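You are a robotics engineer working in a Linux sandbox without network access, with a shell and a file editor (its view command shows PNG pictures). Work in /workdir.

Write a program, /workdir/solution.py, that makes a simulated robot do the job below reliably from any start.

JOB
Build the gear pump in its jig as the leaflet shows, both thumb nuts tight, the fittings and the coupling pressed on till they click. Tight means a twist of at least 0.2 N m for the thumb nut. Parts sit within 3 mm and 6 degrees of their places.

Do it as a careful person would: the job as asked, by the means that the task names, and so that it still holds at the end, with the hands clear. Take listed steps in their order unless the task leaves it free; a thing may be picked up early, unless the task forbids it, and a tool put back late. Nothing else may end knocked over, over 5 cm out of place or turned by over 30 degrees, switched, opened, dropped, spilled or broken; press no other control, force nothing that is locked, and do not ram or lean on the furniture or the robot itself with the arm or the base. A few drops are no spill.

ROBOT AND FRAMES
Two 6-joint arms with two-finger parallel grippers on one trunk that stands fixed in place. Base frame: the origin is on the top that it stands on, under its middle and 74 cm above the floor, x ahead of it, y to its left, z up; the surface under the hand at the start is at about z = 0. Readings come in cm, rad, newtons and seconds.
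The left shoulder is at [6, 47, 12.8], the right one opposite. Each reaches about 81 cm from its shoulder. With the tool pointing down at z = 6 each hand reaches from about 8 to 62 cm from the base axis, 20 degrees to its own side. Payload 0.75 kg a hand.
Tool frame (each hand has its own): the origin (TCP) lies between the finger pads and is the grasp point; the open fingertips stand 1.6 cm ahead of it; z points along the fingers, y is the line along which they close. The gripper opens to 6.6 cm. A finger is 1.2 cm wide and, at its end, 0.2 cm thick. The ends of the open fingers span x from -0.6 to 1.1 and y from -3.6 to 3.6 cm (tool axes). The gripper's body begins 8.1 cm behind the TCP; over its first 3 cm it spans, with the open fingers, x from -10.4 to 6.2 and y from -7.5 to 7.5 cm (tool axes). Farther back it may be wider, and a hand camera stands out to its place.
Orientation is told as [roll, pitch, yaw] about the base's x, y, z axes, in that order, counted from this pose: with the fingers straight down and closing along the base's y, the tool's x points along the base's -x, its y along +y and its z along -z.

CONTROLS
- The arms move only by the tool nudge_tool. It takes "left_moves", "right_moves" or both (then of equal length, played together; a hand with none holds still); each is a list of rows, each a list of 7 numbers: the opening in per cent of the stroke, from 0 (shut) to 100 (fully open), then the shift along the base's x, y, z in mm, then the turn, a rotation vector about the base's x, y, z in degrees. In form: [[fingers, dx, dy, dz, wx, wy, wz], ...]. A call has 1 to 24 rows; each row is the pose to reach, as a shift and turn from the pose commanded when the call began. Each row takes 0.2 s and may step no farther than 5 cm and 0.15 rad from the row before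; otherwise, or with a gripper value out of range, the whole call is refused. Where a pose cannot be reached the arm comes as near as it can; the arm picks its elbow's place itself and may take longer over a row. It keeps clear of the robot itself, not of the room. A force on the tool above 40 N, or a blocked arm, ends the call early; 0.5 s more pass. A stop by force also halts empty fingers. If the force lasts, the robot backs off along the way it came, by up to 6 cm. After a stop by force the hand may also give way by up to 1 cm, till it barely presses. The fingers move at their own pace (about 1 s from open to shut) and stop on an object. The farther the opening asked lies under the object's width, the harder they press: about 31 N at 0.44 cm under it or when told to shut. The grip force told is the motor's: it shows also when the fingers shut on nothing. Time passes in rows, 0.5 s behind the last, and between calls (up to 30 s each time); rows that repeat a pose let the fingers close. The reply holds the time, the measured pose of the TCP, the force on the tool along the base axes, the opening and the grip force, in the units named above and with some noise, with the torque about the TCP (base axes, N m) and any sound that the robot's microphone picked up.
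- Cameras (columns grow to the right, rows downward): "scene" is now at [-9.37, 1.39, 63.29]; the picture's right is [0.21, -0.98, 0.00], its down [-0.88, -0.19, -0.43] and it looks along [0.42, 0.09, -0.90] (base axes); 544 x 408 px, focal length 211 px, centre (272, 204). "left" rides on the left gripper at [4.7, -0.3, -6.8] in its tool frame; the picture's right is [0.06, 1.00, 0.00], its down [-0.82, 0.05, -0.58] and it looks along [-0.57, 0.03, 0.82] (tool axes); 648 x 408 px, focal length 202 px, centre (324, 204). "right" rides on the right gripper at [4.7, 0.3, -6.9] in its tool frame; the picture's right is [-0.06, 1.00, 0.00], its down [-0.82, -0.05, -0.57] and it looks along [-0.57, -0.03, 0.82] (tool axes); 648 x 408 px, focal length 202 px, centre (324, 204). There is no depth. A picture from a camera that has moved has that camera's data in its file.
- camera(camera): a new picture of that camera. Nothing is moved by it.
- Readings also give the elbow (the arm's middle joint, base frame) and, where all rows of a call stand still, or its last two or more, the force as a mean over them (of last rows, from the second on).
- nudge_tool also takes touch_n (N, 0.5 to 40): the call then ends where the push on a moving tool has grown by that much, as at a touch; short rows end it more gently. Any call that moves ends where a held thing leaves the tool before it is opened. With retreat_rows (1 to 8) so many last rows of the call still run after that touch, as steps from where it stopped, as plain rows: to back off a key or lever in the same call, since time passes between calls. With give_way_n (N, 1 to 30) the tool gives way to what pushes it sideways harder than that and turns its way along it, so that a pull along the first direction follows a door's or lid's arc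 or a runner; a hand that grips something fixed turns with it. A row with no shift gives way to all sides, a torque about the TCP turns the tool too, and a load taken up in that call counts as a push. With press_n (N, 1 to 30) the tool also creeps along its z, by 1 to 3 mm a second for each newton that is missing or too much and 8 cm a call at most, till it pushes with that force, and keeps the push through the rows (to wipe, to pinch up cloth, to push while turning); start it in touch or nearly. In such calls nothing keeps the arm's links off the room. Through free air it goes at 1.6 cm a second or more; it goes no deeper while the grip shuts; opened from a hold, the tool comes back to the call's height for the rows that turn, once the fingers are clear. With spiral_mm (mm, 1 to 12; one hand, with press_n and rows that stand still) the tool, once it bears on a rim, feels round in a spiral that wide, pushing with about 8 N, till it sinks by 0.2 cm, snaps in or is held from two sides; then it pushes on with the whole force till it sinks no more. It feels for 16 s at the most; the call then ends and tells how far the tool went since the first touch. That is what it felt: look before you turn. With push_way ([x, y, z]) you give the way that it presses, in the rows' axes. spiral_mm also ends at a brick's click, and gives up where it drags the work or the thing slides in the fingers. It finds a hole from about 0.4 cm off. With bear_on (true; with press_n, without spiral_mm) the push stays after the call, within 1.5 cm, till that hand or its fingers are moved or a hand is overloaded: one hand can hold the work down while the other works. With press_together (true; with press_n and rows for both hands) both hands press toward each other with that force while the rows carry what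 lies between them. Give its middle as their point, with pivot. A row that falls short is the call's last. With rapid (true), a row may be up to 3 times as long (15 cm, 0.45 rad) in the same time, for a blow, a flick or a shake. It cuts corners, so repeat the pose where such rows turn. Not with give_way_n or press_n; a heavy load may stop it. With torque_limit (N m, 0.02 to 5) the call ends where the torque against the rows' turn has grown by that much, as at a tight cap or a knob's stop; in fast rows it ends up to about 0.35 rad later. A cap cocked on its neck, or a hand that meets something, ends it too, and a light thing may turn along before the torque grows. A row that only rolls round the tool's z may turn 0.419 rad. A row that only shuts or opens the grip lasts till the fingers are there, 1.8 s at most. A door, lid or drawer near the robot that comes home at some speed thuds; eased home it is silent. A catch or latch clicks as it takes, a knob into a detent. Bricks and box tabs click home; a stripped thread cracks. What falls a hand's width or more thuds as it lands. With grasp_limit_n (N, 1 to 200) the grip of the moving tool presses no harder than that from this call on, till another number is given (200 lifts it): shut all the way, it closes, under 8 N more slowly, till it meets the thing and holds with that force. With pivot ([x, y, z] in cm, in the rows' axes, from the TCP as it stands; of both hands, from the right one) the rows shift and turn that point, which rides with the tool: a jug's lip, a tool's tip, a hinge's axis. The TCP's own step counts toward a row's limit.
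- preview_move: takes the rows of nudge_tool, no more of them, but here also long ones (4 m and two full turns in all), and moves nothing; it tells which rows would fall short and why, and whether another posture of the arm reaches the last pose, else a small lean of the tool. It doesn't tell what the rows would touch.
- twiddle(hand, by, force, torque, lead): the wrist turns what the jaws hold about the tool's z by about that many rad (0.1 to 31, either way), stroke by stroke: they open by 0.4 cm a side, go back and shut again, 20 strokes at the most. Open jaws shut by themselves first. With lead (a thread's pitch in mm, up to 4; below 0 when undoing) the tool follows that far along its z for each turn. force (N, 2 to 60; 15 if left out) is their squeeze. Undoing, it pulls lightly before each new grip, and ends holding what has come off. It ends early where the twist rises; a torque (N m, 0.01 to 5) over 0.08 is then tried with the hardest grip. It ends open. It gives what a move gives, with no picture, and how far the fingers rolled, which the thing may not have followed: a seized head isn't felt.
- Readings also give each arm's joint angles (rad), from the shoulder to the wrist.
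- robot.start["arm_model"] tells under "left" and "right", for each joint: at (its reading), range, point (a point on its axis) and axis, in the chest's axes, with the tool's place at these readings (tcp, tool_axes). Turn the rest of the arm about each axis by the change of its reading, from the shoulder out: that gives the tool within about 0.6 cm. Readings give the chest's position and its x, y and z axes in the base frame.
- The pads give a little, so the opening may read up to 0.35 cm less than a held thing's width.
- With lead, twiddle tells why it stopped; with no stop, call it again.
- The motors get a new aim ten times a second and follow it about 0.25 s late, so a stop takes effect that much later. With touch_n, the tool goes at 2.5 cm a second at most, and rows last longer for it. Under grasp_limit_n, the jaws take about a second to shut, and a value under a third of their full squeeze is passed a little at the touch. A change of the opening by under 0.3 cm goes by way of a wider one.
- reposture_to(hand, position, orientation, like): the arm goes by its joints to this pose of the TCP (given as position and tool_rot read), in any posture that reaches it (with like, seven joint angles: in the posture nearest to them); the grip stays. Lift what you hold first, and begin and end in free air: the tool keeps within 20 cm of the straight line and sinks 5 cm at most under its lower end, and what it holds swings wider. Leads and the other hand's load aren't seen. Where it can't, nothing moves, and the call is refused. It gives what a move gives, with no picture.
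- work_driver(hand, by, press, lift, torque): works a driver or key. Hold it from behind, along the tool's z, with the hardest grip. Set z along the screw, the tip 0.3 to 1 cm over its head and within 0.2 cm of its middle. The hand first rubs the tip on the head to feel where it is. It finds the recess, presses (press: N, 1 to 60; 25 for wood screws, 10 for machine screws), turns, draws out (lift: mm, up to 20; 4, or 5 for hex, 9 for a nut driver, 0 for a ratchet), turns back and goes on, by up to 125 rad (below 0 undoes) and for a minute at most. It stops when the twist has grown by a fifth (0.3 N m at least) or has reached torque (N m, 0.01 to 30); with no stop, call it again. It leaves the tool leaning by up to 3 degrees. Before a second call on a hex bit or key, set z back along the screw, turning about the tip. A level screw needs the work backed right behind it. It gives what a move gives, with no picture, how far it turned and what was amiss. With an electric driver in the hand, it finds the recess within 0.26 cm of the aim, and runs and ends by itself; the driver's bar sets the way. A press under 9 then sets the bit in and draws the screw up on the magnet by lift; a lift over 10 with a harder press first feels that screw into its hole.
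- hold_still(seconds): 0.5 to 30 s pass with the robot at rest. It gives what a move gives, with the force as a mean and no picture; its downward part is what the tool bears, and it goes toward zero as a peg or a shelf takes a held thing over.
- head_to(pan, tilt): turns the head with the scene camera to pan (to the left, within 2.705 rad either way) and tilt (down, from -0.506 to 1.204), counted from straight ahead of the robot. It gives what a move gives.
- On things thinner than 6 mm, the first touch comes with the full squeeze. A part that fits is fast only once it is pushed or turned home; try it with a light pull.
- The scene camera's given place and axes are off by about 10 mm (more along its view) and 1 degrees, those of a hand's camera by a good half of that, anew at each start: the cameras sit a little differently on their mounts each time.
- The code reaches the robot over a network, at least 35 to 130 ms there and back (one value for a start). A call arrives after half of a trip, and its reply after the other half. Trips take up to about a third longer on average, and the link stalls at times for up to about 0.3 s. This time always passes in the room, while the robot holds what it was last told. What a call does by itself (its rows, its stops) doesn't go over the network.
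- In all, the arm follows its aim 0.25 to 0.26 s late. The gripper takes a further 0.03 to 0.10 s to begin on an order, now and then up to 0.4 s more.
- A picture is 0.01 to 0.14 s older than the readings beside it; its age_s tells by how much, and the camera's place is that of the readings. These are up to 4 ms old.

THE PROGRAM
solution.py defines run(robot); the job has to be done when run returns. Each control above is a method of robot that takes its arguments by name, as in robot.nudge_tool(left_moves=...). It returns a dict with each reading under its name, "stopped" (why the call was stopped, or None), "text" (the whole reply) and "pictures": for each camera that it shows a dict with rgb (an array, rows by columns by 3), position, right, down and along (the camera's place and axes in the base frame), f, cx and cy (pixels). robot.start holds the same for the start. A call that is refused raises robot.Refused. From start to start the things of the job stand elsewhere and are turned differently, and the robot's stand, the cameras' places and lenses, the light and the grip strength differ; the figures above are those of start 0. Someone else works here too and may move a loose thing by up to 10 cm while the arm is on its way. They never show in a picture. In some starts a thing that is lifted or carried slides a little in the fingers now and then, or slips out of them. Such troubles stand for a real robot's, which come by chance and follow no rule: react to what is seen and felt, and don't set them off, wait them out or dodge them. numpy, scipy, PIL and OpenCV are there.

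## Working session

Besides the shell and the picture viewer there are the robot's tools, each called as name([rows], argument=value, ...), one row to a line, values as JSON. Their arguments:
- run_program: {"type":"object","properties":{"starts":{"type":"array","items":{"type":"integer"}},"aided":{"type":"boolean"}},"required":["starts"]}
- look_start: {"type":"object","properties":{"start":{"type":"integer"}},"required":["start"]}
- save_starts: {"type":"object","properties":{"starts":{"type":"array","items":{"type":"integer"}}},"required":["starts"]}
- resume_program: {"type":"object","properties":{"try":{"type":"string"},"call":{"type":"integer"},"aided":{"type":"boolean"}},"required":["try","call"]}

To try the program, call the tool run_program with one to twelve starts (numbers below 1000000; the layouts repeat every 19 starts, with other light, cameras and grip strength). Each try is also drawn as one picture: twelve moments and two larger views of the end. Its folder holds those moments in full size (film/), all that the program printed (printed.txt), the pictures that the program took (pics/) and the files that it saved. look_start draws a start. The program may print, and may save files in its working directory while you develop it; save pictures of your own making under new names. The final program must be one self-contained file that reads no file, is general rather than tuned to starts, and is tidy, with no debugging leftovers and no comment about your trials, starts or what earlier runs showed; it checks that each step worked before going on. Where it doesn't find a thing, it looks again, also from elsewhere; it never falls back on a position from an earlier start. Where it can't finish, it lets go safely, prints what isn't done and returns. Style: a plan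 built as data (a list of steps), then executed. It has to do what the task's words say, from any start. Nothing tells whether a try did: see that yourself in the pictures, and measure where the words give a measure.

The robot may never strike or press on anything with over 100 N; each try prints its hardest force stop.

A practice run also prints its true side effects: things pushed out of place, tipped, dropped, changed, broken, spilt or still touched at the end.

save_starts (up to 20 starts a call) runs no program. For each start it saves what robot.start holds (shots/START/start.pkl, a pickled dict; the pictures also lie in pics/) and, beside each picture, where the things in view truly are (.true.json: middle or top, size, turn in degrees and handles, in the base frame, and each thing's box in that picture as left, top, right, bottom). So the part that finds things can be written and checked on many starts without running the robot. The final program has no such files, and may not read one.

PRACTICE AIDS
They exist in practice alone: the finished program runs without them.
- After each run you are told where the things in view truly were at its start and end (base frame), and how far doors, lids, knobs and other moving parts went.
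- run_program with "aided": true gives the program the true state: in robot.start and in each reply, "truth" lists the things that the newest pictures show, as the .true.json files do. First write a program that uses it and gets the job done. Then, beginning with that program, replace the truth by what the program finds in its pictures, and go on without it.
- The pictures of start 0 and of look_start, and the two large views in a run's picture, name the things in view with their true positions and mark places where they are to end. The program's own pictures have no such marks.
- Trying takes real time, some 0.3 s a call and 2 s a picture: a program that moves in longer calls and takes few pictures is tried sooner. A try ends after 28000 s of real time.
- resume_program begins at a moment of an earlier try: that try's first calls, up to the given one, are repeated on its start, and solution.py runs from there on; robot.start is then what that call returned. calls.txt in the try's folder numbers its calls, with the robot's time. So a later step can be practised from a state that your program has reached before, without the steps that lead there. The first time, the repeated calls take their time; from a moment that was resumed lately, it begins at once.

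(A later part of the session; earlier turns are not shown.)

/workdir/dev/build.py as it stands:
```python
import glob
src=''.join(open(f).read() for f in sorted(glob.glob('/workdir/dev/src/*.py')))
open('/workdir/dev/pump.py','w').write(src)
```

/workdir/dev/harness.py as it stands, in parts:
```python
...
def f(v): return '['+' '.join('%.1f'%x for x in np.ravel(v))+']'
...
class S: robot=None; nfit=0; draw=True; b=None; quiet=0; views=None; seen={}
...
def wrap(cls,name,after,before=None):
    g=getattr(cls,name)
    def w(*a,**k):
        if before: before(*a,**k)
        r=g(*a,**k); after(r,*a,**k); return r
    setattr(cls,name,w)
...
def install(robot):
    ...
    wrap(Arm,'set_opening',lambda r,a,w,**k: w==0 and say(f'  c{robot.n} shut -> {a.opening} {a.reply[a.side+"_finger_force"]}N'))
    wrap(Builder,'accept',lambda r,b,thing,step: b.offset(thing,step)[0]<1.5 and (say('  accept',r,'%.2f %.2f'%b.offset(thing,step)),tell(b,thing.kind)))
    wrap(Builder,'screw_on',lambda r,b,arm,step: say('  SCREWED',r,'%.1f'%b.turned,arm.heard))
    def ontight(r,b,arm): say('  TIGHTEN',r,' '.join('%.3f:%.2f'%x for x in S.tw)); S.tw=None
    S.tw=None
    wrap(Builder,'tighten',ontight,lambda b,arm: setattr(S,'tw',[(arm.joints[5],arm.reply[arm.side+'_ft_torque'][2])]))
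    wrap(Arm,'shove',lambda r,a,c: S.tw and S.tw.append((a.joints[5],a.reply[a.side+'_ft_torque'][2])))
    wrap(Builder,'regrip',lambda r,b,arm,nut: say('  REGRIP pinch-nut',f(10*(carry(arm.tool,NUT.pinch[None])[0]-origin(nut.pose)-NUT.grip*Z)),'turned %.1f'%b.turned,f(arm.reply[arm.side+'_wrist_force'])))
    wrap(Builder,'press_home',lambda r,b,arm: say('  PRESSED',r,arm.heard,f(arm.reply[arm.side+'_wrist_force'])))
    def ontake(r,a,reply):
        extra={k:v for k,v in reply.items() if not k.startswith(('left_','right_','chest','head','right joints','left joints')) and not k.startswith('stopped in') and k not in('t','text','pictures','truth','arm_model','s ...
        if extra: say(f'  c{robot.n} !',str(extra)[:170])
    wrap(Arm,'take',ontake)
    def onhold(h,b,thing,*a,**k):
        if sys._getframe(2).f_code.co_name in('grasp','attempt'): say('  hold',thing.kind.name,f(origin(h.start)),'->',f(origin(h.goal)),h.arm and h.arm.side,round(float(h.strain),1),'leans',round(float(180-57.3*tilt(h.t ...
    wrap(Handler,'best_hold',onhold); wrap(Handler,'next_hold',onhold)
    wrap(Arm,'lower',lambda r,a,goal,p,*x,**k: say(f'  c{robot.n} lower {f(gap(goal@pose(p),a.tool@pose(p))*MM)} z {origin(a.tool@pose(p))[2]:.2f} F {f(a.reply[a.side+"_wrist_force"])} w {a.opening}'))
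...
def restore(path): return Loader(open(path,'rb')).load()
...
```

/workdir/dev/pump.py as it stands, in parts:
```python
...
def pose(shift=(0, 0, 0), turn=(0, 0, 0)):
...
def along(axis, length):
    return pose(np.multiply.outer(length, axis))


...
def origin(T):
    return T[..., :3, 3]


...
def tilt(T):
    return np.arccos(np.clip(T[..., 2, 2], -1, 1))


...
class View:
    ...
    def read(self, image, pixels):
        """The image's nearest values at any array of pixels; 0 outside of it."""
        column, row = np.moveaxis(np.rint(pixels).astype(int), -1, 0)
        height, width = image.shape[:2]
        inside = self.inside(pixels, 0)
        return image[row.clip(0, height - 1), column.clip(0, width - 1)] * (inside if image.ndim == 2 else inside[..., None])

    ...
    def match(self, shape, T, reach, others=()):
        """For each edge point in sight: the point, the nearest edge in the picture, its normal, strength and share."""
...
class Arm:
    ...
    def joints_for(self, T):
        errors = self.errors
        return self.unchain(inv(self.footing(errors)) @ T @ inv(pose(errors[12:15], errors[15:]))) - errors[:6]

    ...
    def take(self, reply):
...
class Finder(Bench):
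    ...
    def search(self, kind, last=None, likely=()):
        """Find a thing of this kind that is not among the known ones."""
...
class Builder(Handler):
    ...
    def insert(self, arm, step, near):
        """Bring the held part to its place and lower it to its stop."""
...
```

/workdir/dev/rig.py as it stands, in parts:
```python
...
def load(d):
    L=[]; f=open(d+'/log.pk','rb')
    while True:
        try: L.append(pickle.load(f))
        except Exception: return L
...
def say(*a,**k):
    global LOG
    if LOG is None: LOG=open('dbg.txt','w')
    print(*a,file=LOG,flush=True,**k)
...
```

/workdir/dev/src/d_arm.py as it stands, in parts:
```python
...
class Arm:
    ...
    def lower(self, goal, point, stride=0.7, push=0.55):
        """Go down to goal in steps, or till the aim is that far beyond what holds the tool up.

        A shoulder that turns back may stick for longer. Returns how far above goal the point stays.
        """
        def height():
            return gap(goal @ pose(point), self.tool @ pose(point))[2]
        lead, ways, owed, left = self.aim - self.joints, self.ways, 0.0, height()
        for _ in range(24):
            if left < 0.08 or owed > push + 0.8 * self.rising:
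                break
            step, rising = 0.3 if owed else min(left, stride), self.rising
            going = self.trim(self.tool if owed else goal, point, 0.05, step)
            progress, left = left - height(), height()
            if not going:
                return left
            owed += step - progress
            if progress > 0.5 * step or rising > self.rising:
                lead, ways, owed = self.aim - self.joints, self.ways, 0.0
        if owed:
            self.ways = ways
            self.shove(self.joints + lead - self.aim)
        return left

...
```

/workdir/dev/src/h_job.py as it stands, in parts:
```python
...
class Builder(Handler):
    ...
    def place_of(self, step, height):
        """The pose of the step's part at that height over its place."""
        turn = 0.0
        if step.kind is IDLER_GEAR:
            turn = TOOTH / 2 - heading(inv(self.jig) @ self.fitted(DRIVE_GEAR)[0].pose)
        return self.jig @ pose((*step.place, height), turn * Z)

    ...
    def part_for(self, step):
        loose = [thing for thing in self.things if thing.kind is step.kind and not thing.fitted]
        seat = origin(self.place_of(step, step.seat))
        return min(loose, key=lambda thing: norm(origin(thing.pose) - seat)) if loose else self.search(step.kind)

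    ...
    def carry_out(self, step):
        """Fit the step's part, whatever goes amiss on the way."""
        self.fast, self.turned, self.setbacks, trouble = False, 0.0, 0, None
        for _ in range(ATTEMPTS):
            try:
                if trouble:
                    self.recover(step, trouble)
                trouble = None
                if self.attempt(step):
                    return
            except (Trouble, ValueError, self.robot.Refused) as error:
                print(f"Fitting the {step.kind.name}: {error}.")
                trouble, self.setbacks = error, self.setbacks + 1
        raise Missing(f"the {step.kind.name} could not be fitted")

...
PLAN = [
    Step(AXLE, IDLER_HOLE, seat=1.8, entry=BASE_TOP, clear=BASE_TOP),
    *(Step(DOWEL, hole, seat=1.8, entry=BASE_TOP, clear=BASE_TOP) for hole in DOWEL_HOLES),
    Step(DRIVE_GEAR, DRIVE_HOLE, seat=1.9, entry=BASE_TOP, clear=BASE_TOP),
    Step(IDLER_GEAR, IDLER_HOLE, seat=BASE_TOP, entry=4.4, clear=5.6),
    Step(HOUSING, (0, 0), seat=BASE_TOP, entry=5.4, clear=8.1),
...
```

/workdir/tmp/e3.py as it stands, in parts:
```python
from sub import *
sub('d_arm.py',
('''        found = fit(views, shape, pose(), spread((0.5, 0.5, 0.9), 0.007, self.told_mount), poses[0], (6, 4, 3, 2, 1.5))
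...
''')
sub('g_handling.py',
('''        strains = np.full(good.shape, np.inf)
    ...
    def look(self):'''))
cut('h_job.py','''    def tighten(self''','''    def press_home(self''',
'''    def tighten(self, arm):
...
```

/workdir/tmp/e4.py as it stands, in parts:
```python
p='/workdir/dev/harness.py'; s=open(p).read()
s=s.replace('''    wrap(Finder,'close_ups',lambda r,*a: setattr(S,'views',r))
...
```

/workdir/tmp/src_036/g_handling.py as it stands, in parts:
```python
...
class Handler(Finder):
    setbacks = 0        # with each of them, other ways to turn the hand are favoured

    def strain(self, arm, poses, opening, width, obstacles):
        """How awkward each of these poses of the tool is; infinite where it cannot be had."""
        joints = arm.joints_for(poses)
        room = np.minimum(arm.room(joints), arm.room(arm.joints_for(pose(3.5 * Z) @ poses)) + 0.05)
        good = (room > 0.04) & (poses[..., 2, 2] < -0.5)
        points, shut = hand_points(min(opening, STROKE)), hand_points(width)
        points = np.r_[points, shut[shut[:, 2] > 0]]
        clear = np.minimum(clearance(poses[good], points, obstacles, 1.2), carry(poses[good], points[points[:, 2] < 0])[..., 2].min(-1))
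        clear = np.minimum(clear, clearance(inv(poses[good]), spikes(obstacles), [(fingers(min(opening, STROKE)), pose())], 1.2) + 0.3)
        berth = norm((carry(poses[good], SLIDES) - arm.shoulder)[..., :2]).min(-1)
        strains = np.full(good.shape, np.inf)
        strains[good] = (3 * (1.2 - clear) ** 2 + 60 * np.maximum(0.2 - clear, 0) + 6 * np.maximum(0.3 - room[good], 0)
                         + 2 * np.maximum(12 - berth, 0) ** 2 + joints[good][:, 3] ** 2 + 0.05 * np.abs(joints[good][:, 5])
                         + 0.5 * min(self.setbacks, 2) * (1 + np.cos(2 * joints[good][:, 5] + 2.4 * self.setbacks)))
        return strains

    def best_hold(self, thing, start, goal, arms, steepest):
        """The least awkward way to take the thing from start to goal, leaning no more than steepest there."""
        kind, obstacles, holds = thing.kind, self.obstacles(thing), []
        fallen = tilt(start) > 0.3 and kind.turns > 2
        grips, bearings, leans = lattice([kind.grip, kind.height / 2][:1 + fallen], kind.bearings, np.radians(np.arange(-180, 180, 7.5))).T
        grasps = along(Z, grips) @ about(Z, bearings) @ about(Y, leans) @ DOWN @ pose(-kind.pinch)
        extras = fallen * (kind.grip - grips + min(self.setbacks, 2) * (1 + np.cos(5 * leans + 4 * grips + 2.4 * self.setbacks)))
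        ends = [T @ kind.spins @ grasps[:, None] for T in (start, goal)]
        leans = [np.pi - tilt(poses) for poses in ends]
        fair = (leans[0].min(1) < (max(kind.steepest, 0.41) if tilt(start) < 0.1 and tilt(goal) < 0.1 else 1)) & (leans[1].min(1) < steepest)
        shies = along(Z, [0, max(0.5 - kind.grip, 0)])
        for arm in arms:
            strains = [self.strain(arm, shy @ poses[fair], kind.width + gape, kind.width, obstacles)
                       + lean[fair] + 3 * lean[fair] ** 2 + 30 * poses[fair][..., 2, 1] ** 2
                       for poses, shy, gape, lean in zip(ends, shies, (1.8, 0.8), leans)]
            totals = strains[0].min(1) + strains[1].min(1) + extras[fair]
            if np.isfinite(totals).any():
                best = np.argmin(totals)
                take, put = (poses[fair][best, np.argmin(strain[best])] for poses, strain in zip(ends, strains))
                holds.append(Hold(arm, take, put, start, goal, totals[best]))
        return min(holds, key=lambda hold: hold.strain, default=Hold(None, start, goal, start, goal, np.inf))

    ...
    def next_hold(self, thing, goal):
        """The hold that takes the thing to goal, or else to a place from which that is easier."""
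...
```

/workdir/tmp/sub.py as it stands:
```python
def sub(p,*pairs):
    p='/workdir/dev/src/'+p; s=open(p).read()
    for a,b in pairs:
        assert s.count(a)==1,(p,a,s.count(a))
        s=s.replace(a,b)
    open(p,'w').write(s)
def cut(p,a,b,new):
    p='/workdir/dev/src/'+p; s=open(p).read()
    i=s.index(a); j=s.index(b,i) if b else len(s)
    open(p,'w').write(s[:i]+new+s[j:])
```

```bash
cd /workdir && cat > tmp/n6.py <<'EOF'
import sys,glob,re,os; sys.path.insert(0,'/workdir/dev')
import rig, numpy as np
rows=[]
for d in sorted(glob.glob('/workdir/runs/0[23]*_start*')):
    if not os.path.exists(d+'/log.pk') or not os.path.exists(d+'/dbg.txt') or int(os.path.basename(d)[:3])<28: continue
    L=rig.load(d); lines=open(d+'/dbg.txt').read().split('\n')
    for k,l in enumerate(lines):
        m=re.match(r'  #\d+ c(\d+) GAUGE (.*?) (firm|SLID|STRANGE)',l)
        if not m or k+1>=len(lines): continue
        m2=re.match(r'  #\d+ c(\d+) fit jig',lines[k+1])
        if not m2: continue
        c=int(m2[1]); side=L[c][1]['camera']; r=L[c-1][2]; q=r[side+'_joint angles']
        j=k+1
        while j<len(lines) and not re.search('GAUGE|TROUBLE|check|measure|^==',lines[j]): j+=1
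        out='ok' if j<len(lines) and ('check' in lines[j] or 'measure' in lines[j]) else 'RETRY'
        if any('not seen in its seat' in x for x in lines[j:j+8]): out='BADSEAT'
        low=[re.match(r'  c\d+ lower \[(.*?)\]',x) for x in lines[k+1:j]]; low=[np.array(x[1].split(),float) for x in low if x]
        rows.append((q[3],os.path.basename(d),c,m[2],side,out,np.round(low[0][:3],1) if low else None))
rows.sort(key=lambda r:r[0])
for r in rows[:28]: print(*r)
e=np.array([r[0] for r in rows]); bad=np.array([r[5]!='ok' for r in rows])
for a,b in zip((0,.5,.6,.7,.8,1,1.2,1.4),(.5,.6,.7,.8,1,1.2,1.4,3)): s=(e>=a)&(e<b); print(a,b,s.sum(),bad[s].sum())
print([r[1:6] for r in rows if r[5]!='ok'])
EOF
./py tmp/n6.py
```

```text
0.281 036_start94 429 bush left RETRY [-0.2 -0.3 -1.5]
0.408 036_start92 267 housing left RETRY [-0.5  0.7 -0.6]
0.424 036_start92 326 housing left ok [ 0.3  0.3 -4.7]
0.428 036_start94 453 bush left RETRY [-4.3  4.3 -3.6]
0.452 036_start90 260 housing left ok [ 0.6 -0.7  0.8]
0.459 036_start88 479 bush left RETRY [-6.2  9.9 -8.7]
0.473 036_start92 296 housing left RETRY [-0.8 -0.2  0.2]
0.483 036_start92 370 cover left ok [-0.9 -0.7 -3.7]
0.55 036_start89 641 bush right ok [ 0.5 -0.1 -2.4]
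0.557 036_start91 325 housing left ok [-0.8 -0.3 -2.7]
0.62 036_start94 304 cover left ok [-0.7  0.2 -0.4]
0.623 036_start93 246 housing left ok [ 0.1  0.1 -0.3]
0.639 036_start85 316 housing left ok [ 0.8  0.2 -0.6]
0.642 036_start93 290 cover left ok [ 0.2  0.4 -4.4]
0.648 036_start91 374 cover left ok [-0.2 -0.2 -1.2]
0.654 036_start88 361 cover left ok [ 0.4  0.6 -2. ]
0.656 036_start94 258 housing left ok [ 0.5 -0.8  0. ]
0.665 036_start92 153 dowel left ok [-0.7 -0.6 -2.5]
0.675 036_start88 154 dowel left ok [-0.6  1.2 -7.3]
0.679 036_start95 533 bush right ok [-0.1 -0.7 -0.8]
0.682 036_start85 146 dowel left RETRY [ 0.2  0.6 -3.6]
0.686 036_start91 85 idler axle left ok [ 1.   0.3 -1.9]
0.686 036_start94 116 dowel left ok [0.6 0.5 0.1]
0.688 035_start88 126 cover left ok [-0.6  3.  -2.8]
0.688 036_start90 153 dowel left ok [-0.2  1.4 -0.3]
0.7 036_start85 114 dowel left ok [-0.6 -0.8  0. ]
0.702 036_start88 119 dowel left ok [-0.2  1.5 -0. ]
0.71 036_start88 601 thumb nut right ok [0.4 0.5 3.8]
0 0.5 8 5
0.5 0.6 2 0
0.6 0.7 15 1
0.7 0.8 20 0
0.8 1 22 0
1 1.2 30 3
1.2 1.4 38 2
1.4 3 26 2
[('036_start94', 429, 'bush', 'left', 'RETRY'), ('036_start92', 267, 'housing', 'left', 'RETRY'), ('036_start94', 453, 'bush', 'left', 'RETRY'), ('036_start88', 479, 'bush', 'left', 'RETRY'), ('036_start92', 296, 'housing', 'left', 'RETRY'), ('036_start85', 146, 'dowel', 'left', 'RETRY'), ('036_start91', 484, 'bush', 'right', 'RETRY'), ('036_start89', 343, 'dowel', 'left', 'RETRY'), ('036_start89', 319, 'dowel', 'left', 'RETRY'), ('036_start85', 249, 'idler gear', 'right', 'RETRY'), ('036_start89', 83, 'idler axle', 'left', 'BADSEAT'), ('036_start95', 257, 'drive gear', 'left', 'RETRY'), ('036_start91', 229, 'drive gear', 'right', 'RETRY')]
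```

```bash
cd /workdir && cat > tmp/e.py <<'EOF'
from sub import *
sub('g_handling.py',
('''    setbacks = 0        # with each of them, other ways to turn the hand are favoured

    def strain(self, arm, poses, opening, width, obstacles):
        """How awkward each of these poses of the tool is; infinite where it cannot be had."""
''','''    setbacks = 0        # with each of them, other ways to turn the hand are favoured
    headroom = 0.0      # how far above its place on the pump the present part is lined up

    def strain(self, arm, poses, opening, width, obstacles, headroom=0.0):
        """How awkward each of these poses of the tool is; infinite where it cannot be had."""
'''),
('''        strains = np.full(good.shape, np.inf)
''','''        stretch = np.maximum(0.6 - arm.joints_for(pose(headroom * Z) @ poses[good])[:, 2], 0)
        strains = np.full(good.shape, np.inf)
'''),
("+ 2 * np.maximum(12 - berth, 0) ** 2 + joints","+ 60 * stretch + 2 * np.maximum(12 - berth, 0) ** 2 + joints"),
('''        shies = along(Z, [0, max(0.5 - kind.grip, 0)])
''','''        shies, headrooms = along(Z, [0, max(0.5 - kind.grip, 0)]), (0, self.headroom * (goal[2, 3] > 1.5))
'''),
("kind.width + gape, kind.width, obstacles)\n","kind.width + gape, kind.width, obstacles, headroom)\n"),
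("for poses, shy, gape, lean in zip(ends, shies, (1.8, 0.8), leans)]","for poses, shy, gape, lean, headroom in zip(ends, shies, (1.8, 0.8), leans, headrooms)]"))
sub('h_job.py',
('''        self.fast, self.turned, self.setbacks, trouble = False, 0.0, 0, None
''','''        self.fast, self.turned, self.setbacks, trouble = False, 0.0, 0, None
        self.headroom = step.clear + 1.2 - step.stop
'''))
EOF
cd tmp && ../py e.py && cd .. && ./py dev/build.py && cat > tmp/h1.py <<'EOF'
import sys,os,glob,json,re; sys.path.insert(0,'/workdir/dev')
from harness import *
class R: pass
S.robot=R()
for d in sorted(glob.glob('/workdir/runs/036_start*')):
    lines=open(d+'/dbg.txt').read().split('\n'); out=[]
    for k,l in enumerate(lines):
        m=re.match(r'== c(\d+) (\d+) ',l)
        if not m: continue
        b=restore(f'{d}/ck/{m[1]}.pk')[0]; step=PLAN[int(m[2])]; b.setbacks=0
        b.headroom=step.clear+1.2-step.stop
        th=b.part_for(step); goal=b.place_of(step,step.stop); h=b.next_hold(th,goal)
        old=next(x for x in lines[k:] if x.startswith('  hold')); o=re.search(r'-> \[(.*?)\] (\w+) (\S+) leans (\d+) (\d+)',old)
        e=h.arm.joints_for(pose(b.headroom*(h.goal is goal)*Z)@h.put)[2]; e0=h.arm.joints_for(h.take)[2]
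        new=(h.arm.side,h.goal is goal,round(180-57.3*tilt(h.put)))
        was=(o[2],float(o[1].split()[2])>1.5,int(o[5]))
        if new[:2]!=was[:2] or abs(new[2]-was[2])>1 or min(e,e0)<0.6: print(os.path.basename(d),step.kind.name,'was',was,o[3],'now',new,'%.1f'%h.strain,'elbows %.2f %.2f'%(e0,e),flush=True)
EOF
./py tmp/h1.py
```

```text
036_start85 dowel was ('left', True, 7) 1.2 now ('left', True, 15) 2.0 elbows 2.13 0.80
036_start85 dowel was ('left', True, 22) 5.4 now ('left', True, 30) 5.7 elbows 1.82 0.70
036_start85 housing was ('left', True, 15) 3.6 now ('left', True, 22) 4.7 elbows 1.79 0.67
036_start85 thumb nut was ('right', True, 0) 0.7 now ('right', True, 0) 4.1 elbows 1.31 0.54
036_start88 dowel was ('left', True, 7) 1.4 now ('left', True, 15) 2.4 elbows 2.10 0.81
036_start88 dowel was ('left', True, 22) 5.6 now ('left', True, 30) 5.9 elbows 1.82 0.72
036_start88 housing was ('right', True, 0) 2.6 now ('right', True, 7) 2.8 elbows 0.69 0.71
036_start88 cover was ('left', True, 15) 5.9 now ('left', False, 0) 0.1 elbows 1.56 1.55
036_start88 washer was ('right', True, 0) 5.7 now ('right', True, 0) 8.8 elbows 1.59 0.56
036_start88 bush was ('left', True, 7) 8.9 now ('left', False, 0) 0.0 elbows 1.14 0.87
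036_start88 thumb nut was ('right', True, 0) 1.3 now ('right', True, 0) 8.3 elbows 1.20 0.48
036_start89 bush was ('right', True, 0) 3.7 now ('right', True, 7) 7.7 elbows 2.44 0.64
036_start89 outlet fitting was ('right', True, 0) 1.0 now ('right', True, 7) 1.0 elbows 1.65 0.61
036_start90 housing was ('left', True, 0) 2.3 now ('left', True, 7) 2.4 elbows 2.00 0.65
036_start91 idler axle was ('left', True, 15) 1.8 now ('left', True, 22) 1.8 elbows 1.08 0.76
036_start91 dowel was ('left', True, 7) 1.1 now ('left', True, 15) 2.1 elbows 1.95 0.83
036_start91 dowel was ('left', True, 22) 5.3 now ('left', True, 30) 5.7 elbows 1.50 0.72
036_start91 housing was ('left', True, 15) 5.0 now ('left', True, 22) 7.1 elbows 1.88 0.69
036_start91 cover was ('left', True, 15) 5.7 now ('left', False, 0) 0.1 elbows 1.33 1.51
036_start91 thumb nut was ('right', True, 0) 0.4 now ('right', True, 0) 1.8 elbows 1.38 0.58
036_start92 housing was ('left', True, 0) 2.1 now ('left', True, 7) 2.4 elbows 2.00 0.67
036_start92 cover was ('left', True, 0) 3.3 now ('left', True, 7) 3.3 elbows 1.52 0.67
036_start93 housing was ('left', True, 15) 3.5 now ('left', True, 22) 4.6 elbows 1.41 0.64
036_start93 cover was ('left', True, 15) 6.2 now ('left', False, 0) 0.1 elbows 0.89 0.92
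036_start94 dowel was ('left', True, 7) 1.4 now ('left', True, 15) 2.3 elbows 2.13 0.80
036_start94 housing was ('left', True, 15) 3.6 now ('left', True, 22) 4.6 elbows 1.76 0.67
036_start94 cover was ('left', True, 15) 5.9 now ('left', True, 22) 9.7 elbows 1.42 0.67
036_start94 bush was ('left', True, 7) 9.1 now ('left', False, 0) 0.1 elbows 1.20 1.24
036_start94 thumb nut was ('right', True, 0) 0.5 now ('right', True, 0) 2.2 elbows 1.38 0.57
036_start95 bush was ('right', True, 0) 3.5 now ('right', True, 7) 7.6 elbows 1.84 0.65
```

```bash
cd /workdir && cat > tmp/h2.py <<'EOF'
import sys,os,glob,json,re; sys.path.insert(0,'/workdir/dev')
from harness import *
class R: pass
S.robot=R()
for no,c in ((94,429),(92,267),(92,326),(94,453),(90,260),(88,479),(92,296),(92,370),(89,641),(91,325),(94,304),(93,246),(85,316),(88,154),(85,146),(88,601)):
    d=f'/workdir/runs/036_start{no}'; L=rig.load(d)
    ck=max(int(os.path.basename(x)[:-3]) for x in glob.glob(d+'/ck/*.pk') if int(os.path.basename(x)[:-3])<c)
    b=restore(f'{d}/ck/{ck}.pk')[0]; side=L[c][1]['camera']; arm=b.arms[side=='right']; arm.take(L[c-1][2])
    print(no,c,side,'read %.2f mine %.2f err %.3f'%(L[c-1][2][side+'_joint angles'][3],arm.joints[2],arm.errors[2]),f(origin(arm.tool)))
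EOF
./py tmp/h2.py
```

```text
94 429 left read 0.28 mine 0.11 err -0.002 [36.2 -4.6 14.6]
92 267 left read 0.41 mine 0.22 err -0.002 [27.0 -6.1 11.6]
92 326 left read 0.42 mine 0.24 err -0.002 [27.0 -6.1 12.2]
94 453 left read 0.43 mine 0.24 err -0.002 [35.6 -4.1 11.0]
90 260 left read 0.45 mine 0.28 err 0.011 [26.1 -6.1 11.4]
88 479 left read 0.46 mine 0.28 err -0.001 [36.1 -3.0 10.7]
92 296 left read 0.47 mine 0.29 err -0.002 [27.0 -6.0 11.3]
92 370 left read 0.48 mine 0.30 err -0.002 [26.8 -5.8 11.3]
89 641 right read 0.55 mine 0.36 err -0.003 [26.4 5.4 12.6]
91 325 left read 0.56 mine 0.36 err -0.009 [36.6 -5.8 11.1]
94 304 left read 0.62 mine 0.42 err -0.002 [36.3 -5.4 10.9]
93 246 left read 0.62 mine 0.44 err 0.008 [36.8 -5.5 11.3]
85 316 left read 0.64 mine 0.46 err 0.002 [36.9 -5.3 11.1]
88 154 left read 0.68 mine 0.47 err -0.001 [38.3 -8.9 7.7]
85 146 left read 0.68 mine 0.50 err 0.002 [38.2 -9.1 8.0]
88 601 right read 0.71 mine 0.52 err -0.005 [36.9 -0.1 11.0]
```

```bash
cd /workdir && cat > tmp/e.py <<'EOF'
from sub import *
sub('g_handling.py',("np.maximum(0.6 - arm","np.maximum(0.44 - arm"))
EOF
cd tmp && ../py e.py && cd .. && ./py dev/build.py && sed -i 's/min(e,e0)<0.6/min(e,e0)<0.44/' tmp/h1.py && ./py tmp/h1.py
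```

```text
036_start88 bush was ('left', True, 7) 8.9 now ('left', False, 0) 0.0 elbows 1.14 0.87
036_start89 bush was ('right', True, 0) 3.7 now ('right', True, 7) 7.7 elbows 2.44 0.64
036_start90 housing was ('left', True, 0) 2.3 now ('left', True, 7) 2.4 elbows 2.00 0.65
036_start92 housing was ('left', True, 0) 2.1 now ('left', True, 7) 2.4 elbows 2.00 0.67
036_start92 cover was ('left', True, 0) 3.3 now ('left', True, 7) 3.3 elbows 1.52 0.67
036_start93 housing was ('left', True, 15) 3.5 now ('left', True, 15) 3.8 elbows 1.46 0.44
036_start94 bush was ('left', True, 7) 9.1 now ('left', False, 0) 0.1 elbows 1.20 1.24
036_start95 bush was ('right', True, 0) 3.5 now ('right', True, 0) 5.0 elbows 1.73 0.42
```

```bash
cd /workdir && cat > tmp/e.py <<'EOF'
from sub import *
sub('d_arm.py',
('''        lead, ways, owed, left = self.aim - self.joints, self.ways, 0.0, height()
        for _ in range(24):
            if left < 0.08 or owed > push + 0.8 * self.rising:
                break
            step, rising = 0.3 if owed else min(left, stride), self.rising
''','''        lead, ways, owed, left, rising = self.aim - self.joints, self.ways, 0.0, height(), self.rising
        for _ in range(24):
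            rising = rising and self.rising
            if left < 0.08 or owed > push + 0.8 * rising:
                break
            step = 0.3 if owed else min(left, stride)
'''))
EOF
cd tmp && ../py e.py && cd .. && ./py dev/build.py && ./py - <<'EOF'
s=open('/workdir/dev/harness.py').read()
if "'start_thread'" not in s:
    s=s.replace("    wrap(Builder,'press_home'","    wrap(Builder,'start_thread',lambda r,b,arm,target: say(f'  c{robot.n} THREAD',r,f(10*origin((arm.tool-target)@S.held))),lambda b,arm,target: setattr(S,'held',arm.load.pose))\n    wrap(Builder,'press_home'")
open('/workdir/dev/harness.py','w').write(s)
EOF
./py dev/replay.py 031_start83 2>&1 | grep -E "stands|FATAL|Error" | cut -c1-150; ./py dev/pack.py
```

```text
  c7 stands leaflet [45.4 -7.2 -0.0] merit 1.14 true ?
  c82 stands leaflet [45.5 -6.2 0.1] merit 1.27 true ?
  c82 stands carton [56.3 -50.6 -0.0] merit 1.10 true ?
  c82 stands housing [25.8 20.8 -0.1] merit 1.41 err [-2.9 0.7 -1.9] tilt 0/0
  c82 stands shaft block [14.5 11.4 -0.1] merit 1.52 err [-2.3 -0.7 -0.7] tilt 0/0
  c82 stands fitting block [16.6 -28.4 0.2] merit 1.53 true ?
  c82 stands cover [36.7 17.1 -0.2] merit 1.37 err [-2.2 1.1 -2.3] tilt 0/0
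  c82 stands ribbed rest [13.1 -14.9 0.1] merit 1.42 true ?
  c82 stands thumb nut [19.9 -39.1 0.1] merit 1.29 err [2.2 -0.8 1.4] tilt 0/0
  c82 stands thumb nut [39.5 -13.0 -0.0] merit 1.23 err [0.1 1.5 -0.2] tilt 0/0
  c82 stands coupling [22.4 -21.7 0.2] merit 1.27 err [-0.1 -0.4 1.6] tilt 0/0
  c82 stands bush [38.6 1.6 0.0] merit 1.39 err [-0.8 1.3 0.1] tilt 0/0
  c82 stands idler gear [1.3 9.5 0.0] merit 0.74 err [-2.0 -2.0 0.1] tilt 0/0
  c82 stands inlet fitting [38.8 -24.1 -0.0] merit 1.19 err [1.0 1.2 -0.5] tilt 0/0
  c82 stands outlet fitting [32.2 -21.3 0.1] merit 1.32 err [1.1 -0.3 0.2] tilt 0/0
  c82 stands dowel [14.2 14.0 0.4] merit 1.36 true ?
  c82 stands dowel [13.9 17.9 0.3] merit 1.31 true ?
  c82 stands washer [11.8 -12.6 1.5] merit 1.00 err [-0.5 -1.9 2.0] tilt 0/0
  c82 stands washer [14.4 -17.1 1.5] merit 0.96 err [0.5 -2.1 2.1] tilt 0/0
  c82 stands drive gear [18.1 29.5 -0.2] merit 0.97 err [-3.2 -0.7 -1.7] tilt 0/0
  c82 stands idler axle [33.8 7.2 -0.1] merit 1.34 err [-1.1 1.0 -1.3] tilt 0/0
```

run_program(starts=[83,88,89,92,96,97,98,99,100,101], aided=true)

```text
start 83: the program ran to its end; ended at 1136 s after 802 calls; force stops 0; side effects: none; picture: runs/040_start83/film.png
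truly, at the start (base frame, cm): idler axle middle [33.4, 6.9, 1.9], turned -158.0 degrees; drive gear middle [17.9, 29.4, 3.1], turned -101.0 degrees; idler gear middle [1.0, 9.5, 0.7], turned -3.0 degrees; gear housing middle [25.6, 20.6, 0.8], turned -96.0 degrees; pump cover middle [36.4, 16.8, 0.6], turned -120.0 degrees; flanged bush middle [38.2, 1.3, 1.0], turned 98.0 degrees; small washer middle [11.4, -12.6, 1.4], turned -61.0 degrees; small washer middle [13.9, -17.1, 1.4], turned -61.0 degrees; inlet fitting middle [38.2, -24.4, 1.6], turned -168.0 degrees; outlet fitting middle [31.6, -21.4, 1.6], turned 81.0 degrees; thumb nut middle [19.2, -39.2, 1.2], turned -169.0 degrees; thumb nut middle [39.0, -13.3, 1.2], turned 30.0 degrees; drive coupling middle [21.9, -21.8, 1.5], turned -61.0 degrees; pump base middle [26.5, -6.0, 3.8], turned -90.0 degrees; pump leaflet middle [54.5, -5.9, 13.3], turned -87.0 degrees; ribbed rest middle [12.7, -14.9, 0.6], turned -61.0 degrees
truly, at the end (base frame, cm): dowel middle [28.1, -2.1, 3.6], turned -57.0 degrees; idler axle middle [26.5, -7.5, 3.7], turned -169.0 degrees; drive gear middle [26.5, -4.4, 5.0], turned -30.0 degrees; gear housing middle [26.5, -6.0, 3.8], turned -90.0 degrees; pump cover middle [26.5, -6.0, 5.1], turned -91.0 degrees; flanged bush middle [26.5, -4.5, 5.7], turned 102.0 degrees; small washer middle [26.5, -0.6, 5.8], turned -31.0 degrees; small washer middle [26.4, -11.3, 5.8], turned -32.0 degrees; inlet fitting middle [24.7, -6.0, 6.4], turned -151.0 degrees; outlet fitting middle [28.3, -6.0, 6.4], turned 171.0 degrees; thumb nut middle [26.5, -11.4, 7.2], turned 63.0 degrees; thumb nut middle [26.5, -0.6, 7.2], turned -102.0 degrees; drive coupling middle [26.5, -4.5, 8.4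], turned -16.0 degrees; pump carton middle [55.5, -51.0, 5.5], turned -95.0 degrees; fitting block middle [16.0, -28.5, 0.9], turned -90.0 degrees; ribbed rest middle [12.6, -15.0, 0.6], turned -61.0 degrees
The pump is built.

start 88: the program ran to its end; ended at 1210 s after 773 calls; force stops 0; side effects: none; picture: runs/040_start88/film.png
truly, at the start (base frame, cm): dowel middle [26.0, 25.1, 2.3], turned -90.0 degrees; dowel middle [26.0, 21.1, 2.3], turned -90.0 degrees; idler axle middle [24.5, -5.7, 1.9], turned -148.0 degrees; drive gear middle [31.8, 16.7, 3.1], turned 153.0 degrees; idler gear middle [49.1, -4.7, 0.7], turned 47.0 degrees; gear housing middle [11.8, 10.0, 0.8], turned 29.0 degrees; pump cover middle [39.3, 21.7, 0.6], turned -87.0 degrees; flanged bush middle [36.1, 7.5, 1.0], turned 15.0 degrees; small washer middle [27.2, -12.5, 1.4], turned -91.0 degrees; small washer middle [27.1, -17.7, 1.4], turned -91.0 degrees; inlet fitting middle [16.6, -15.8, 1.6], turned -93.0 degrees; outlet fitting middle [25.1, 3.0, 1.6], turned -18.0 degrees; thumb nut middle [47.7, -25.4, 1.2], turned 54.0 degrees; thumb nut middle [42.9, -15.6, 1.2], turned -132.0 degrees; drive coupling middle [33.9, -31.2, 1.5], turned 161.0 degrees; pump base middle [36.5, -6.0, 3.8], turned -90.0 degrees
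truly, at the end (base frame, cm): gear housing middle [36.5, -6.0, 3.8], turned -91.0 degrees; pump cover middle [36.5, -6.0, 5.1], turned -91.0 degrees; flanged bush middle [36.5, -4.5, 5.7], turned -23.0 degrees; small washer middle [36.5, -0.6, 5.8], turned 122.0 degrees; inlet fitting middle [34.7, -6.0, 6.4], turned -123.0 degrees; outlet fitting middle [38.3, -6.1, 6.4], turned 42.0 degrees; thumb nut middle [36.5, -11.4, 7.2], turned -63.0 degrees; thumb nut middle [36.5, -0.6, 7.2], turned -40.0 degrees; drive coupling middle [36.5, -4.5, 8.4], turned -140.0 degrees; fitting block middle [26.0, -28.5, 0.9], turned -90.0 degrees; shaft block middle [25.8, 18.8, 0.9], turned -89.0 degrees; pump carton middle [65.5, -51.0, 5.5], turned -95.0 degrees; ribbed rest middle [27.0, -15.3, 0.6], turned -91.0 degrees
Fitting the bush: the bush is not where it was.
The pump is built.

start 89: the program ran to its end; ended at 1071 s after 718 calls; force stops 0; side effects: none; picture: runs/040_start89/film.png
truly, at the start (base frame, cm): drive gear middle [20.0, 12.3, 3.1], turned -18.0 degrees; idler gear middle [4.5, 24.3, 0.7], turned 35.0 degrees; gear housing middle [27.0, 41.1, 0.8], turned 3.0 degrees; pump cover middle [32.0, 29.1, 0.6], turned -96.0 degrees; flanged bush middle [5.1, -27.2, 1.0], turned 123.0 degrees; thumb nut middle [33.3, 3.2, 1.2], turned 29.0 degrees; thumb nut middle [28.9, -28.6, 1.2], turned -86.0 degrees; drive coupling middle [40.5, -25.6, 1.5], turned 12.0 degrees; pump carton middle [55.5, -41.0, 5.5], turned -95.0 degrees; shaft block middle [18.3, 25.3, 0.9], turned -104.0 degrees; fitting block middle [16.0, -18.5, 0.9], turned -90.0 degrees; pump leaflet middle [55.7, 12.8, 13.3], turned -89.0 degrees
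truly, at the end (base frame, cm): dowel middle [28.1, 7.9, 3.6], turned -90.0 degrees; idler axle middle [26.5, 2.5, 3.7], turned 150.0 degrees; drive gear middle [26.5, 5.5, 5.0], turned 0.0 degrees; gear housing middle [26.6, 3.9, 3.8], turned -90.0 degrees; pump cover middle [26.5, 3.9, 5.1], turned -90.0 degrees; flanged bush middle [26.5, 5.5, 5.7], turned 60.0 degrees; small washer middle [26.5, 9.4, 5.8], turned -146.0 degrees; small washer middle [26.5, -1.4, 5.8], turned -13.0 degrees; inlet fitting middle [24.7, 3.9, 6.4], turned 150.0 degrees; outlet fitting middle [28.3, 3.9, 6.4], turned 158.0 degrees; thumb nut middle [26.5, 9.4, 7.2], turned 1.0 degrees; thumb nut middle [26.5, -1.4, 7.2], turned 157.0 degrees; drive coupling middle [26.5, 5.5, 8.4], turned 74.0 degrees; pump carton middle [55.5, -41.0, 5.5], turned -95.0 degrees; shaft block middle [18.0, 25.6, 0.9], turned -103.0 degrees; fitting block middle [16.0, -18.5, 0.9], turned -90.0 degrees
The pump is built.

start 92: the program ran to its end; ended at 1203 s after 806 calls; force stops 0; side effects: none; picture: runs/040_start92/film.png
truly, at the start (base frame, cm): dowel middle [17.4, 24.9, 2.3], turned -96.0 degrees; dowel middle [17.0, 21.0, 2.3], turned -96.0 degrees; idler axle middle [12.6, 35.6, 1.9], turned 56.0 degrees; drive gear middle [30.6, 32.3, 3.1], turned -155.0 degrees; idler gear middle [6.8, 11.8, 0.7], turned -101.0 degrees; gear housing middle [25.4, 19.3, 0.8], turned -91.0 degrees; pump cover middle [35.4, 14.3, 0.6], turned -121.0 degrees; flanged bush middle [23.1, -20.8, 1.0], turned -24.0 degrees; small washer middle [13.0, -5.5, 1.4], turned -91.0 degrees; small washer middle [13.0, -10.7, 1.4], turned -91.0 degrees; inlet fitting middle [17.0,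 1.8, 1.6], turned 84.0 degrees; outlet fitting middle [26.9, -37.4, 1.6], turned 104.0 degrees; thumb nut middle [28.7, -23.3, 1.2], turned -146.0 degrees; thumb nut middle [9.0, -26.1, 1.2], turned 140.0 degrees; drive coupling middle [34.4, -0.7, 1.5], turned 37.0 degrees; pump base middle [26.5, -6.0, 3.8], turned -90.0 degrees
truly, at the end (base frame, cm): dowel middle [28.1, -9.9, 3.6], turned -169.0 degrees; dowel middle [28.1, -2.1, 3.6], turned -79.0 degrees; idler axle middle [26.5, -7.5, 3.7], turned -63.0 degrees; drive gear middle [26.5, -4.5, 5.0], turned 148.0 degrees; gear housing middle [26.5, -6.0, 3.8], turned -90.0 degrees; pump cover middle [26.5, -6.1, 5.1], turned -90.0 degrees; flanged bush middle [26.5, -4.5, 5.7], turned -23.0 degrees; small washer middle [26.5, -0.6, 5.8], turned -35.0 degrees; small washer middle [26.5, -11.4, 5.8], turned 154.0 degrees; inlet fitting middle [24.7, -6.0, 6.4], turned 55.0 degrees; outlet fitting middle [28.3, -6.1, 6.4], turned -136.0 degrees; thumb nut middle [26.5, -0.6, 7.2], turned 84.0 degrees; thumb nut middle [26.5, -11.4, 7.2], turned -11.0 degrees; drive coupling middle [26.5, -4.4, 8.5], turned 114.0 degrees; pump carton middle [55.5, -51.0, 5.5], turned -95.0 degrees; fitting block middle [16.0, -28.5, 0.9], turned -90.0 degrees
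Fitting the cover: the cover is not where it was.
The pump is built.

start 96: the program ran to its end; ended at 1470 s after 863 calls; force stops 0; side effects: none; picture: runs/040_start96/film.png
truly, at the start (base frame, cm): dowel middle [21.8, 31.3, 2.3], turned -79.0 degrees; dowel middle [22.6, 27.3, 2.3], turned -79.0 degrees; idler axle middle [11.6, -1.2, 1.9], turned 83.0 degrees; drive gear middle [24.5, 41.2, 3.1], turned 176.0 degrees; idler gear middle [44.5, 33.7, 0.7], turned 118.0 degrees; gear housing middle [3.5, 16.1, 0.8], turned -135.0 degrees; pump cover middle [38.4, 19.7, 0.6], turned -92.0 degrees; flanged bush middle [30.9, 16.3, 1.0], turned -149.0 degrees; small washer middle [20.4, 0.6, 1.4], turned -84.0 degrees; small washer middle [20.9, -4.6, 1.4], turned -84.0 degrees; inlet fitting middle [17.5, 10.9, 1.6], turned -36.0 degrees; outlet fitting middle [13.7, 2.3, 1.6], turned 150.0 degrees; thumb nut middle [42.7, -18.7, 1.2], turned -67.0 degrees; thumb nut middle [28.6, -32.9, 1.2], turned -136.0 degrees; drive coupling middle [17.8, -37.6, 1.5], turned -44.0 degrees; pump base middle [31.5, -1.0, 3.8], turned -90.0 degrees
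truly, at the end (base frame, cm): dowel middle [33.1, -4.9, 3.6], turned 56.0 degrees; dowel middle [33.2, 2.9, 3.6], turned -78.0 degrees; gear housing middle [31.6, -1.1, 3.8], turned -90.0 degrees; pump cover middle [31.6, -1.1, 5.1], turned -90.0 degrees; flanged bush middle [31.6, 0.5, 5.7], turned -163.0 degrees; small washer middle [31.6, -6.4, 5.8], turned -30.0 degrees; inlet fitting middle [29.8, -1.1, 6.4], turned -96.0 degrees; outlet fitting middle [33.4, -1.1, 6.4], turned -149.0 degrees; thumb nut middle [31.5, 4.4, 7.2], turned -127.0 degrees; thumb nut middle [31.5, -6.4, 7.2], turned 107.0 degrees; drive coupling middle [31.5, 0.5, 8.4], turned 15.0 degrees; shaft block middle [22.9, 24.9, 0.9], turned -79.0 degrees; pump carton middle [60.5, -46.0, 5.5], turned -95.0 degrees; fitting block middle [21.0, -23.5, 0.9], turned -90.0 degrees
Fitting the coupling: the coupling is not seen in its seat.
The pump is built.

start 97: the program ran to its end; ended at 1124 s after 797 calls; force stops 0; side effects: none; picture: runs/040_start97/film.png
truly, at the start (base frame, cm): dowel middle [23.4, 20.5, 2.3], turned -76.0 degrees; dowel middle [24.4, 16.6, 2.3], turned -76.0 degrees; idler axle middle [27.3, 30.3, 1.9], turned -8.0 degrees; drive gear middle [47.5, -16.6, 3.1], turned 14.0 degrees; idler gear middle [24.9, 0.9, 0.7], turned -126.0 degrees; gear housing middle [35.3, 19.4, 0.8], turned -97.0 degrees; pump cover middle [45.0, 16.9, 0.6], turned -101.0 degrees; flanged bush middle [29.8, -12.6, 1.0], turned -150.0 degrees; small washer middle [25.0, -7.4, 1.4], turned -90.0 degrees; small washer middle [25.0, -12.6, 1.4], turned -90.0 degrees; inlet fitting middle [19.3, -2.6, 1.6], turned 159.0 degrees; outlet fitting middle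 [31.9, -40.0, 1.6], turned 93.0 degrees; thumb nut middle [49.5, -5.3, 1.2], turned -146.0 degrees; thumb nut middle [12.9, -34.7, 1.2], turned -157.0 degrees; drive coupling middle [34.5, -44.7, 1.5], turned 168.0 degrees; shaft block middle [25.0, 14.1, 0.9], turned -76.0 degrees
truly, at the end (base frame, cm): dowel middle [38.1, -9.9, 3.6], turned 79.0 degrees; dowel middle [38.2, -2.1, 3.6], turned -57.0 degrees; idler axle middle [36.6, -7.5, 3.7], turned 101.0 degrees; drive gear middle [36.5, -4.5, 5.0], turned 31.0 degrees; gear housing middle [36.6, -6.0, 3.8], turned -90.0 degrees; pump cover middle [36.6, -5.9, 5.1], turned -90.0 degrees; flanged bush middle [36.6, -4.5, 5.7], turned 86.0 degrees; small washer middle [36.5, -0.5, 5.8], turned -174.0 degrees; small washer middle [36.6, -11.3, 5.8], turned -36.0 degrees; inlet fitting middle [34.8, -5.9, 6.4], turned 128.0 degrees; thumb nut middle [36.5, -0.5, 7.2], turned -84.0 degrees; thumb nut middle [36.5, -11.3, 7.2], turned 38.0 degrees; drive coupling middle [36.6, -4.5, 8.4], turned -102.0 degrees; fitting block middle [26.0, -28.5, 0.9], turned -90.0 degrees; pump carton middle [65.5, -51.0, 5.5], turned -95.0 degrees; shaft block middle [24.8, 14.4, 0.9], turned -76.0 degrees
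The pump is built.

start 98: the program ran to its end; ended at 1122 s after 752 calls; force stops 0; side effects: none; picture: runs/040_start98/film.png
truly, at the start (base frame, cm): idler axle middle [24.8, 13.9, 1.9], turned -36.0 degrees; drive gear middle [34.8, 5.0, 3.1], turned -146.0 degrees; idler gear middle [38.7, -2.1, 0.7], turned -150.0 degrees; gear housing middle [34.4, 17.9, 0.8], turned -115.0 degrees; pump cover middle [28.7, 34.3, 0.6], turned 173.0 degrees; flanged bush middle [16.4, -10.7, 1.0], turned -109.0 degrees; small washer middle [11.2, -1.4, 1.4], turned -116.0 degrees; inlet fitting middle [41.7, 3.0, 1.6], turned 63.0 degrees; outlet fitting middle [9.5, -23.6, 1.6], turned 39.0 degrees; thumb nut middle [38.5, -16.0, 1.2], turned -14.0 degrees; thumb nut middle [41.3, -23.3, 1.2], turned -137.0 degrees; drive coupling middle [25.9, -22.6, 1.5], turned 166.0 degrees; pump base middle [26.5, -1.0, 3.8], turned -90.0 degrees; ribbed rest middle [12.3, 0.9, 0.6], turned -116.0 degrees; pump leaflet middle [55.4, -9.7, 13.3], turned -87.0 degrees; fitting block middle [16.0, -23.5, 0.9], turned -90.0 degrees
truly, at the end (base frame, cm): dowel middle [28.1, -4.9, 3.6], turned 34.0 degrees; dowel middle [28.1, 2.9, 3.6], turned -98.0 degrees; idler axle middle [26.5, -2.5, 3.7], turned -50.0 degrees; drive gear middle [26.5, 0.6, 5.0], turned -150.0 degrees; gear housing middle [26.5, -1.0, 3.8], turned -90.0 degrees; pump cover middle [26.5, -1.0, 5.1], turned -90.0 degrees; flanged bush middle [26.5, 0.5, 5.7], turned -125.0 degrees; small washer middle [26.5, -6.4, 5.8], turned -23.0 degrees; inlet fitting middle [24.7, -1.0, 6.4], turned 94.0 degrees; outlet fitting middle [28.3, -1.0, 6.4], turned 99.0 degrees; thumb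 nut middle [26.5, 4.5, 7.2], turned -146.0 degrees; thumb nut middle [26.5, -6.3, 7.2], turned 93.0 degrees; drive coupling middle [26.5, 0.6, 8.4], turned -148.0 degrees; pump carton middle [55.5, -46.0, 5.5], turned -95.0 degrees; fitting block middle [16.0, -23.5, 0.9], turned -90.0 degrees; shaft block middle [13.6, 25.4, 0.9], turned -67.0 degrees
Fitting the housing: the housing is not where it was.
The pump is built.

start 99: the program ran to its end; ended at 1199 s after 852 calls; force stops 0; side effects: none; picture: runs/040_start99/film.png
truly, at the start (base frame, cm): drive gear middle [30.1, -5.7, 3.1], turned -9.0 degrees; idler gear middle [15.1, -13.2, 0.7], turned -171.0 degrees; gear housing middle [31.3, 17.1, 0.8], turned -106.0 degrees; pump cover middle [54.3, 24.7, 0.6], turned 17.0 degrees; flanged bush middle [24.9, 3.0, 1.0], turned 44.0 degrees; small washer middle [21.9, -9.6, 1.4], turned -101.0 degrees; small washer middle [20.9, -14.7, 1.4], turned -101.0 degrees; inlet fitting middle [48.5, -34.5, 1.6], turned -124.0 degrees; outlet fitting middle [39.8, -27.6, 1.6], turned -29.0 degrees; thumb nut middle [32.6, -21.6, 1.2], turned 59.0 degrees; thumb nut middle [48.6, 0.6, 1.2], turned -98.0 degrees; drive coupling middle [45.1, -12.2, 1.5], turned -151.0 degrees; fitting block middle [26.0, -28.5, 0.9], turned -90.0 degrees; pump base middle [36.5, -6.0, 3.8], turned -90.0 degrees; ribbed rest middle [21.4, -12.1, 0.6], turned -101.0 degrees; shaft block middle [14.0, 5.1, 0.9], turned -113.0 degrees
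truly, at the end (base frame, cm): gear housing middle [36.6, -6.0, 3.8], turned -90.0 degrees; pump cover middle [36.5, -6.0, 5.1], turned -90.0 degrees; small washer middle [36.4, -0.6, 5.8], turned 128.0 degrees; inlet fitting middle [34.7, -6.0, 6.4], turned -94.0 degrees; outlet fitting middle [38.3, -6.0, 6.4], turned -104.0 degrees; thumb nut middle [36.5, -11.4, 7.2], turned -95.0 degrees; thumb nut middle [36.5, -0.6, 7.2], turned 78.0 degrees; drive coupling middle [36.5, -4.4, 8.4], turned -102.0 degrees; fitting block middle [26.0, -28.5, 0.9], turned -90.0 degrees; pump carton middle [65.5, -51.0, 5.5], turned -95.0 degrees; ribbed rest middle [21.3, -12.2, 0.6], turned -101.0 degrees
The pump is built.

start 100: the program ran to its end; ended at 1442 s after 907 calls; force stops 0; side effects: none; picture: runs/040_start100/film.png
truly, at the start (base frame, cm): dowel middle [19.2, 22.2, 2.3], turned -78.0 degrees; dowel middle [20.1, 18.3, 2.3], turned -78.0 degrees; idler axle middle [1.7, 27.7, 1.9], turned -118.0 degrees; drive gear middle [8.1, 15.8, 3.1], turned -120.0 degrees; idler gear middle [14.8, -0.9, 0.7], turned 93.0 degrees; gear housing middle [39.7, 0.8, 0.8], turned -91.0 degrees; pump cover middle [35.2, 17.8, 0.6], turned -112.0 degrees; flanged bush middle [40.2, -13.7, 1.0], turned -115.0 degrees; small washer middle [11.1, -11.0, 1.4], turned -60.0 degrees; small washer middle [13.7, -15.5, 1.4], turned -60.0 degrees; inlet fitting middle [-3.2, -25.6, 1.6], turned 62.0 degrees; outlet fitting middle [4.0, -31.5, 1.6], turned -107.0 degrees; thumb nut middle [28.5, -22.7, 1.2], turned -51.0 degrees; thumb nut middle [27.7, -38.1, 1.2], turned -139.0 degrees; drive coupling middle [2.5, -22.0, 1.5], turned 159.0 degrees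; pump base middle [26.5, -6.0, 3.8], turned -90.0 degrees
truly, at the end (base frame, cm): gear housing middle [26.5, -6.0, 3.8], turned -91.0 degrees; pump cover middle [26.5, -6.0, 5.1], turned -91.0 degrees; inlet fitting middle [24.7, -6.0, 6.4], turned -12.0 degrees; thumb nut middle [26.5, -0.6, 7.2], turned 162.0 degrees; thumb nut middle [26.5, -11.4, 7.2], turned 104.0 degrees; drive coupling middle [26.5, -4.5, 8.4], turned -144.0 degrees; pump carton middle [55.5, -51.0, 5.5], turned -95.0 degrees; fitting block middle [16.0, -28.5, 0.9], turned -90.0 degrees; shaft block middle [20.6, 15.9, 0.9], turned -78.0 degrees
Fitting the housing: the housing has left the fingers.
Fitting the bush: the bush has left the fingers.
Fitting the coupling: the coupling has left the fingers.
The pump is built.

start 101: the program ran to its end; ended at 1097 s after 782 calls; force stops 0; side effects: none; picture: runs/040_start101/film.png
truly, at the start (base frame, cm): idler axle middle [43.6, 6.9, 1.9], turned 132.0 degrees; drive gear middle [11.5, 27.6, 3.1], turned -46.0 degrees; idler gear middle [49.5, 7.1, 0.7], turned -12.0 degrees; gear housing middle [26.3, 15.8, 0.8], turned -62.0 degrees; pump cover middle [45.3, 24.3, 0.6], turned -118.0 degrees; flanged bush middle [35.7, -22.9, 1.0], turned -143.0 degrees; small washer middle [21.4, -8.8, 1.4], turned -64.0 degrees; small washer middle [23.7, -13.5, 1.4], turned -64.0 degrees; inlet fitting middle [41.8, -30.1, 1.6], turned -107.0 degrees; outlet fitting middle [26.6, -2.9, 1.6], turned 11.0 degrees; thumb nut middle [43.6, -36.3, 1.2], turned 123.0 degrees; thumb nut middle [49.4, -21.6, 1.2], turned -65.0 degrees; drive coupling middle [49.0, -15.9, 1.5], turned -95.0 degrees; pump base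 middle [36.5, -6.0, 3.8], turned -90.0 degrees; ribbed rest middle [22.5, -11.2, 0.6], turned -64.0 degrees; shaft block middle [16.2, 14.7, 0.9], turned -88.0 degrees
truly, at the end (base frame, cm): dowel middle [38.2, -9.8, 3.6], turned 79.0 degrees; dowel middle [38.1, -2.0, 3.6], turned -56.0 degrees; idler axle middle [36.5, -7.4, 3.7], turned 118.0 degrees; drive gear middle [36.5, -4.4, 5.0], turned 0.0 degrees; gear housing middle [36.5, -5.9, 3.8], turned -90.0 degrees; pump cover middle [36.5, -5.9, 5.1], turned -90.0 degrees; small washer middle [36.5, -0.5, 5.8], turned -4.0 degrees; small washer middle [36.5, -11.3, 5.8], turned -38.0 degrees; inlet fitting middle [34.7, -5.9, 6.4], turned -93.0 degrees; thumb nut middle [36.6, -11.3, 7.2], turned 5.0 degrees; thumb nut middle [36.5, -0.5, 7.2], turned -103.0 degrees; drive coupling middle [36.5, -4.4, 8.4], turned -35.0 degrees; fitting block middle [26.0, -28.5, 0.9], turned -90.0 degrees; pump carton middle [65.5, -51.0, 5.5], turned -95.0 degrees; shaft block middle [16.2, 15.0, 0.9], turned -88.0 degrees; ribbed rest middle [22.5, -11.2, 0.6], turned -65.0 degrees
The pump is built.
```

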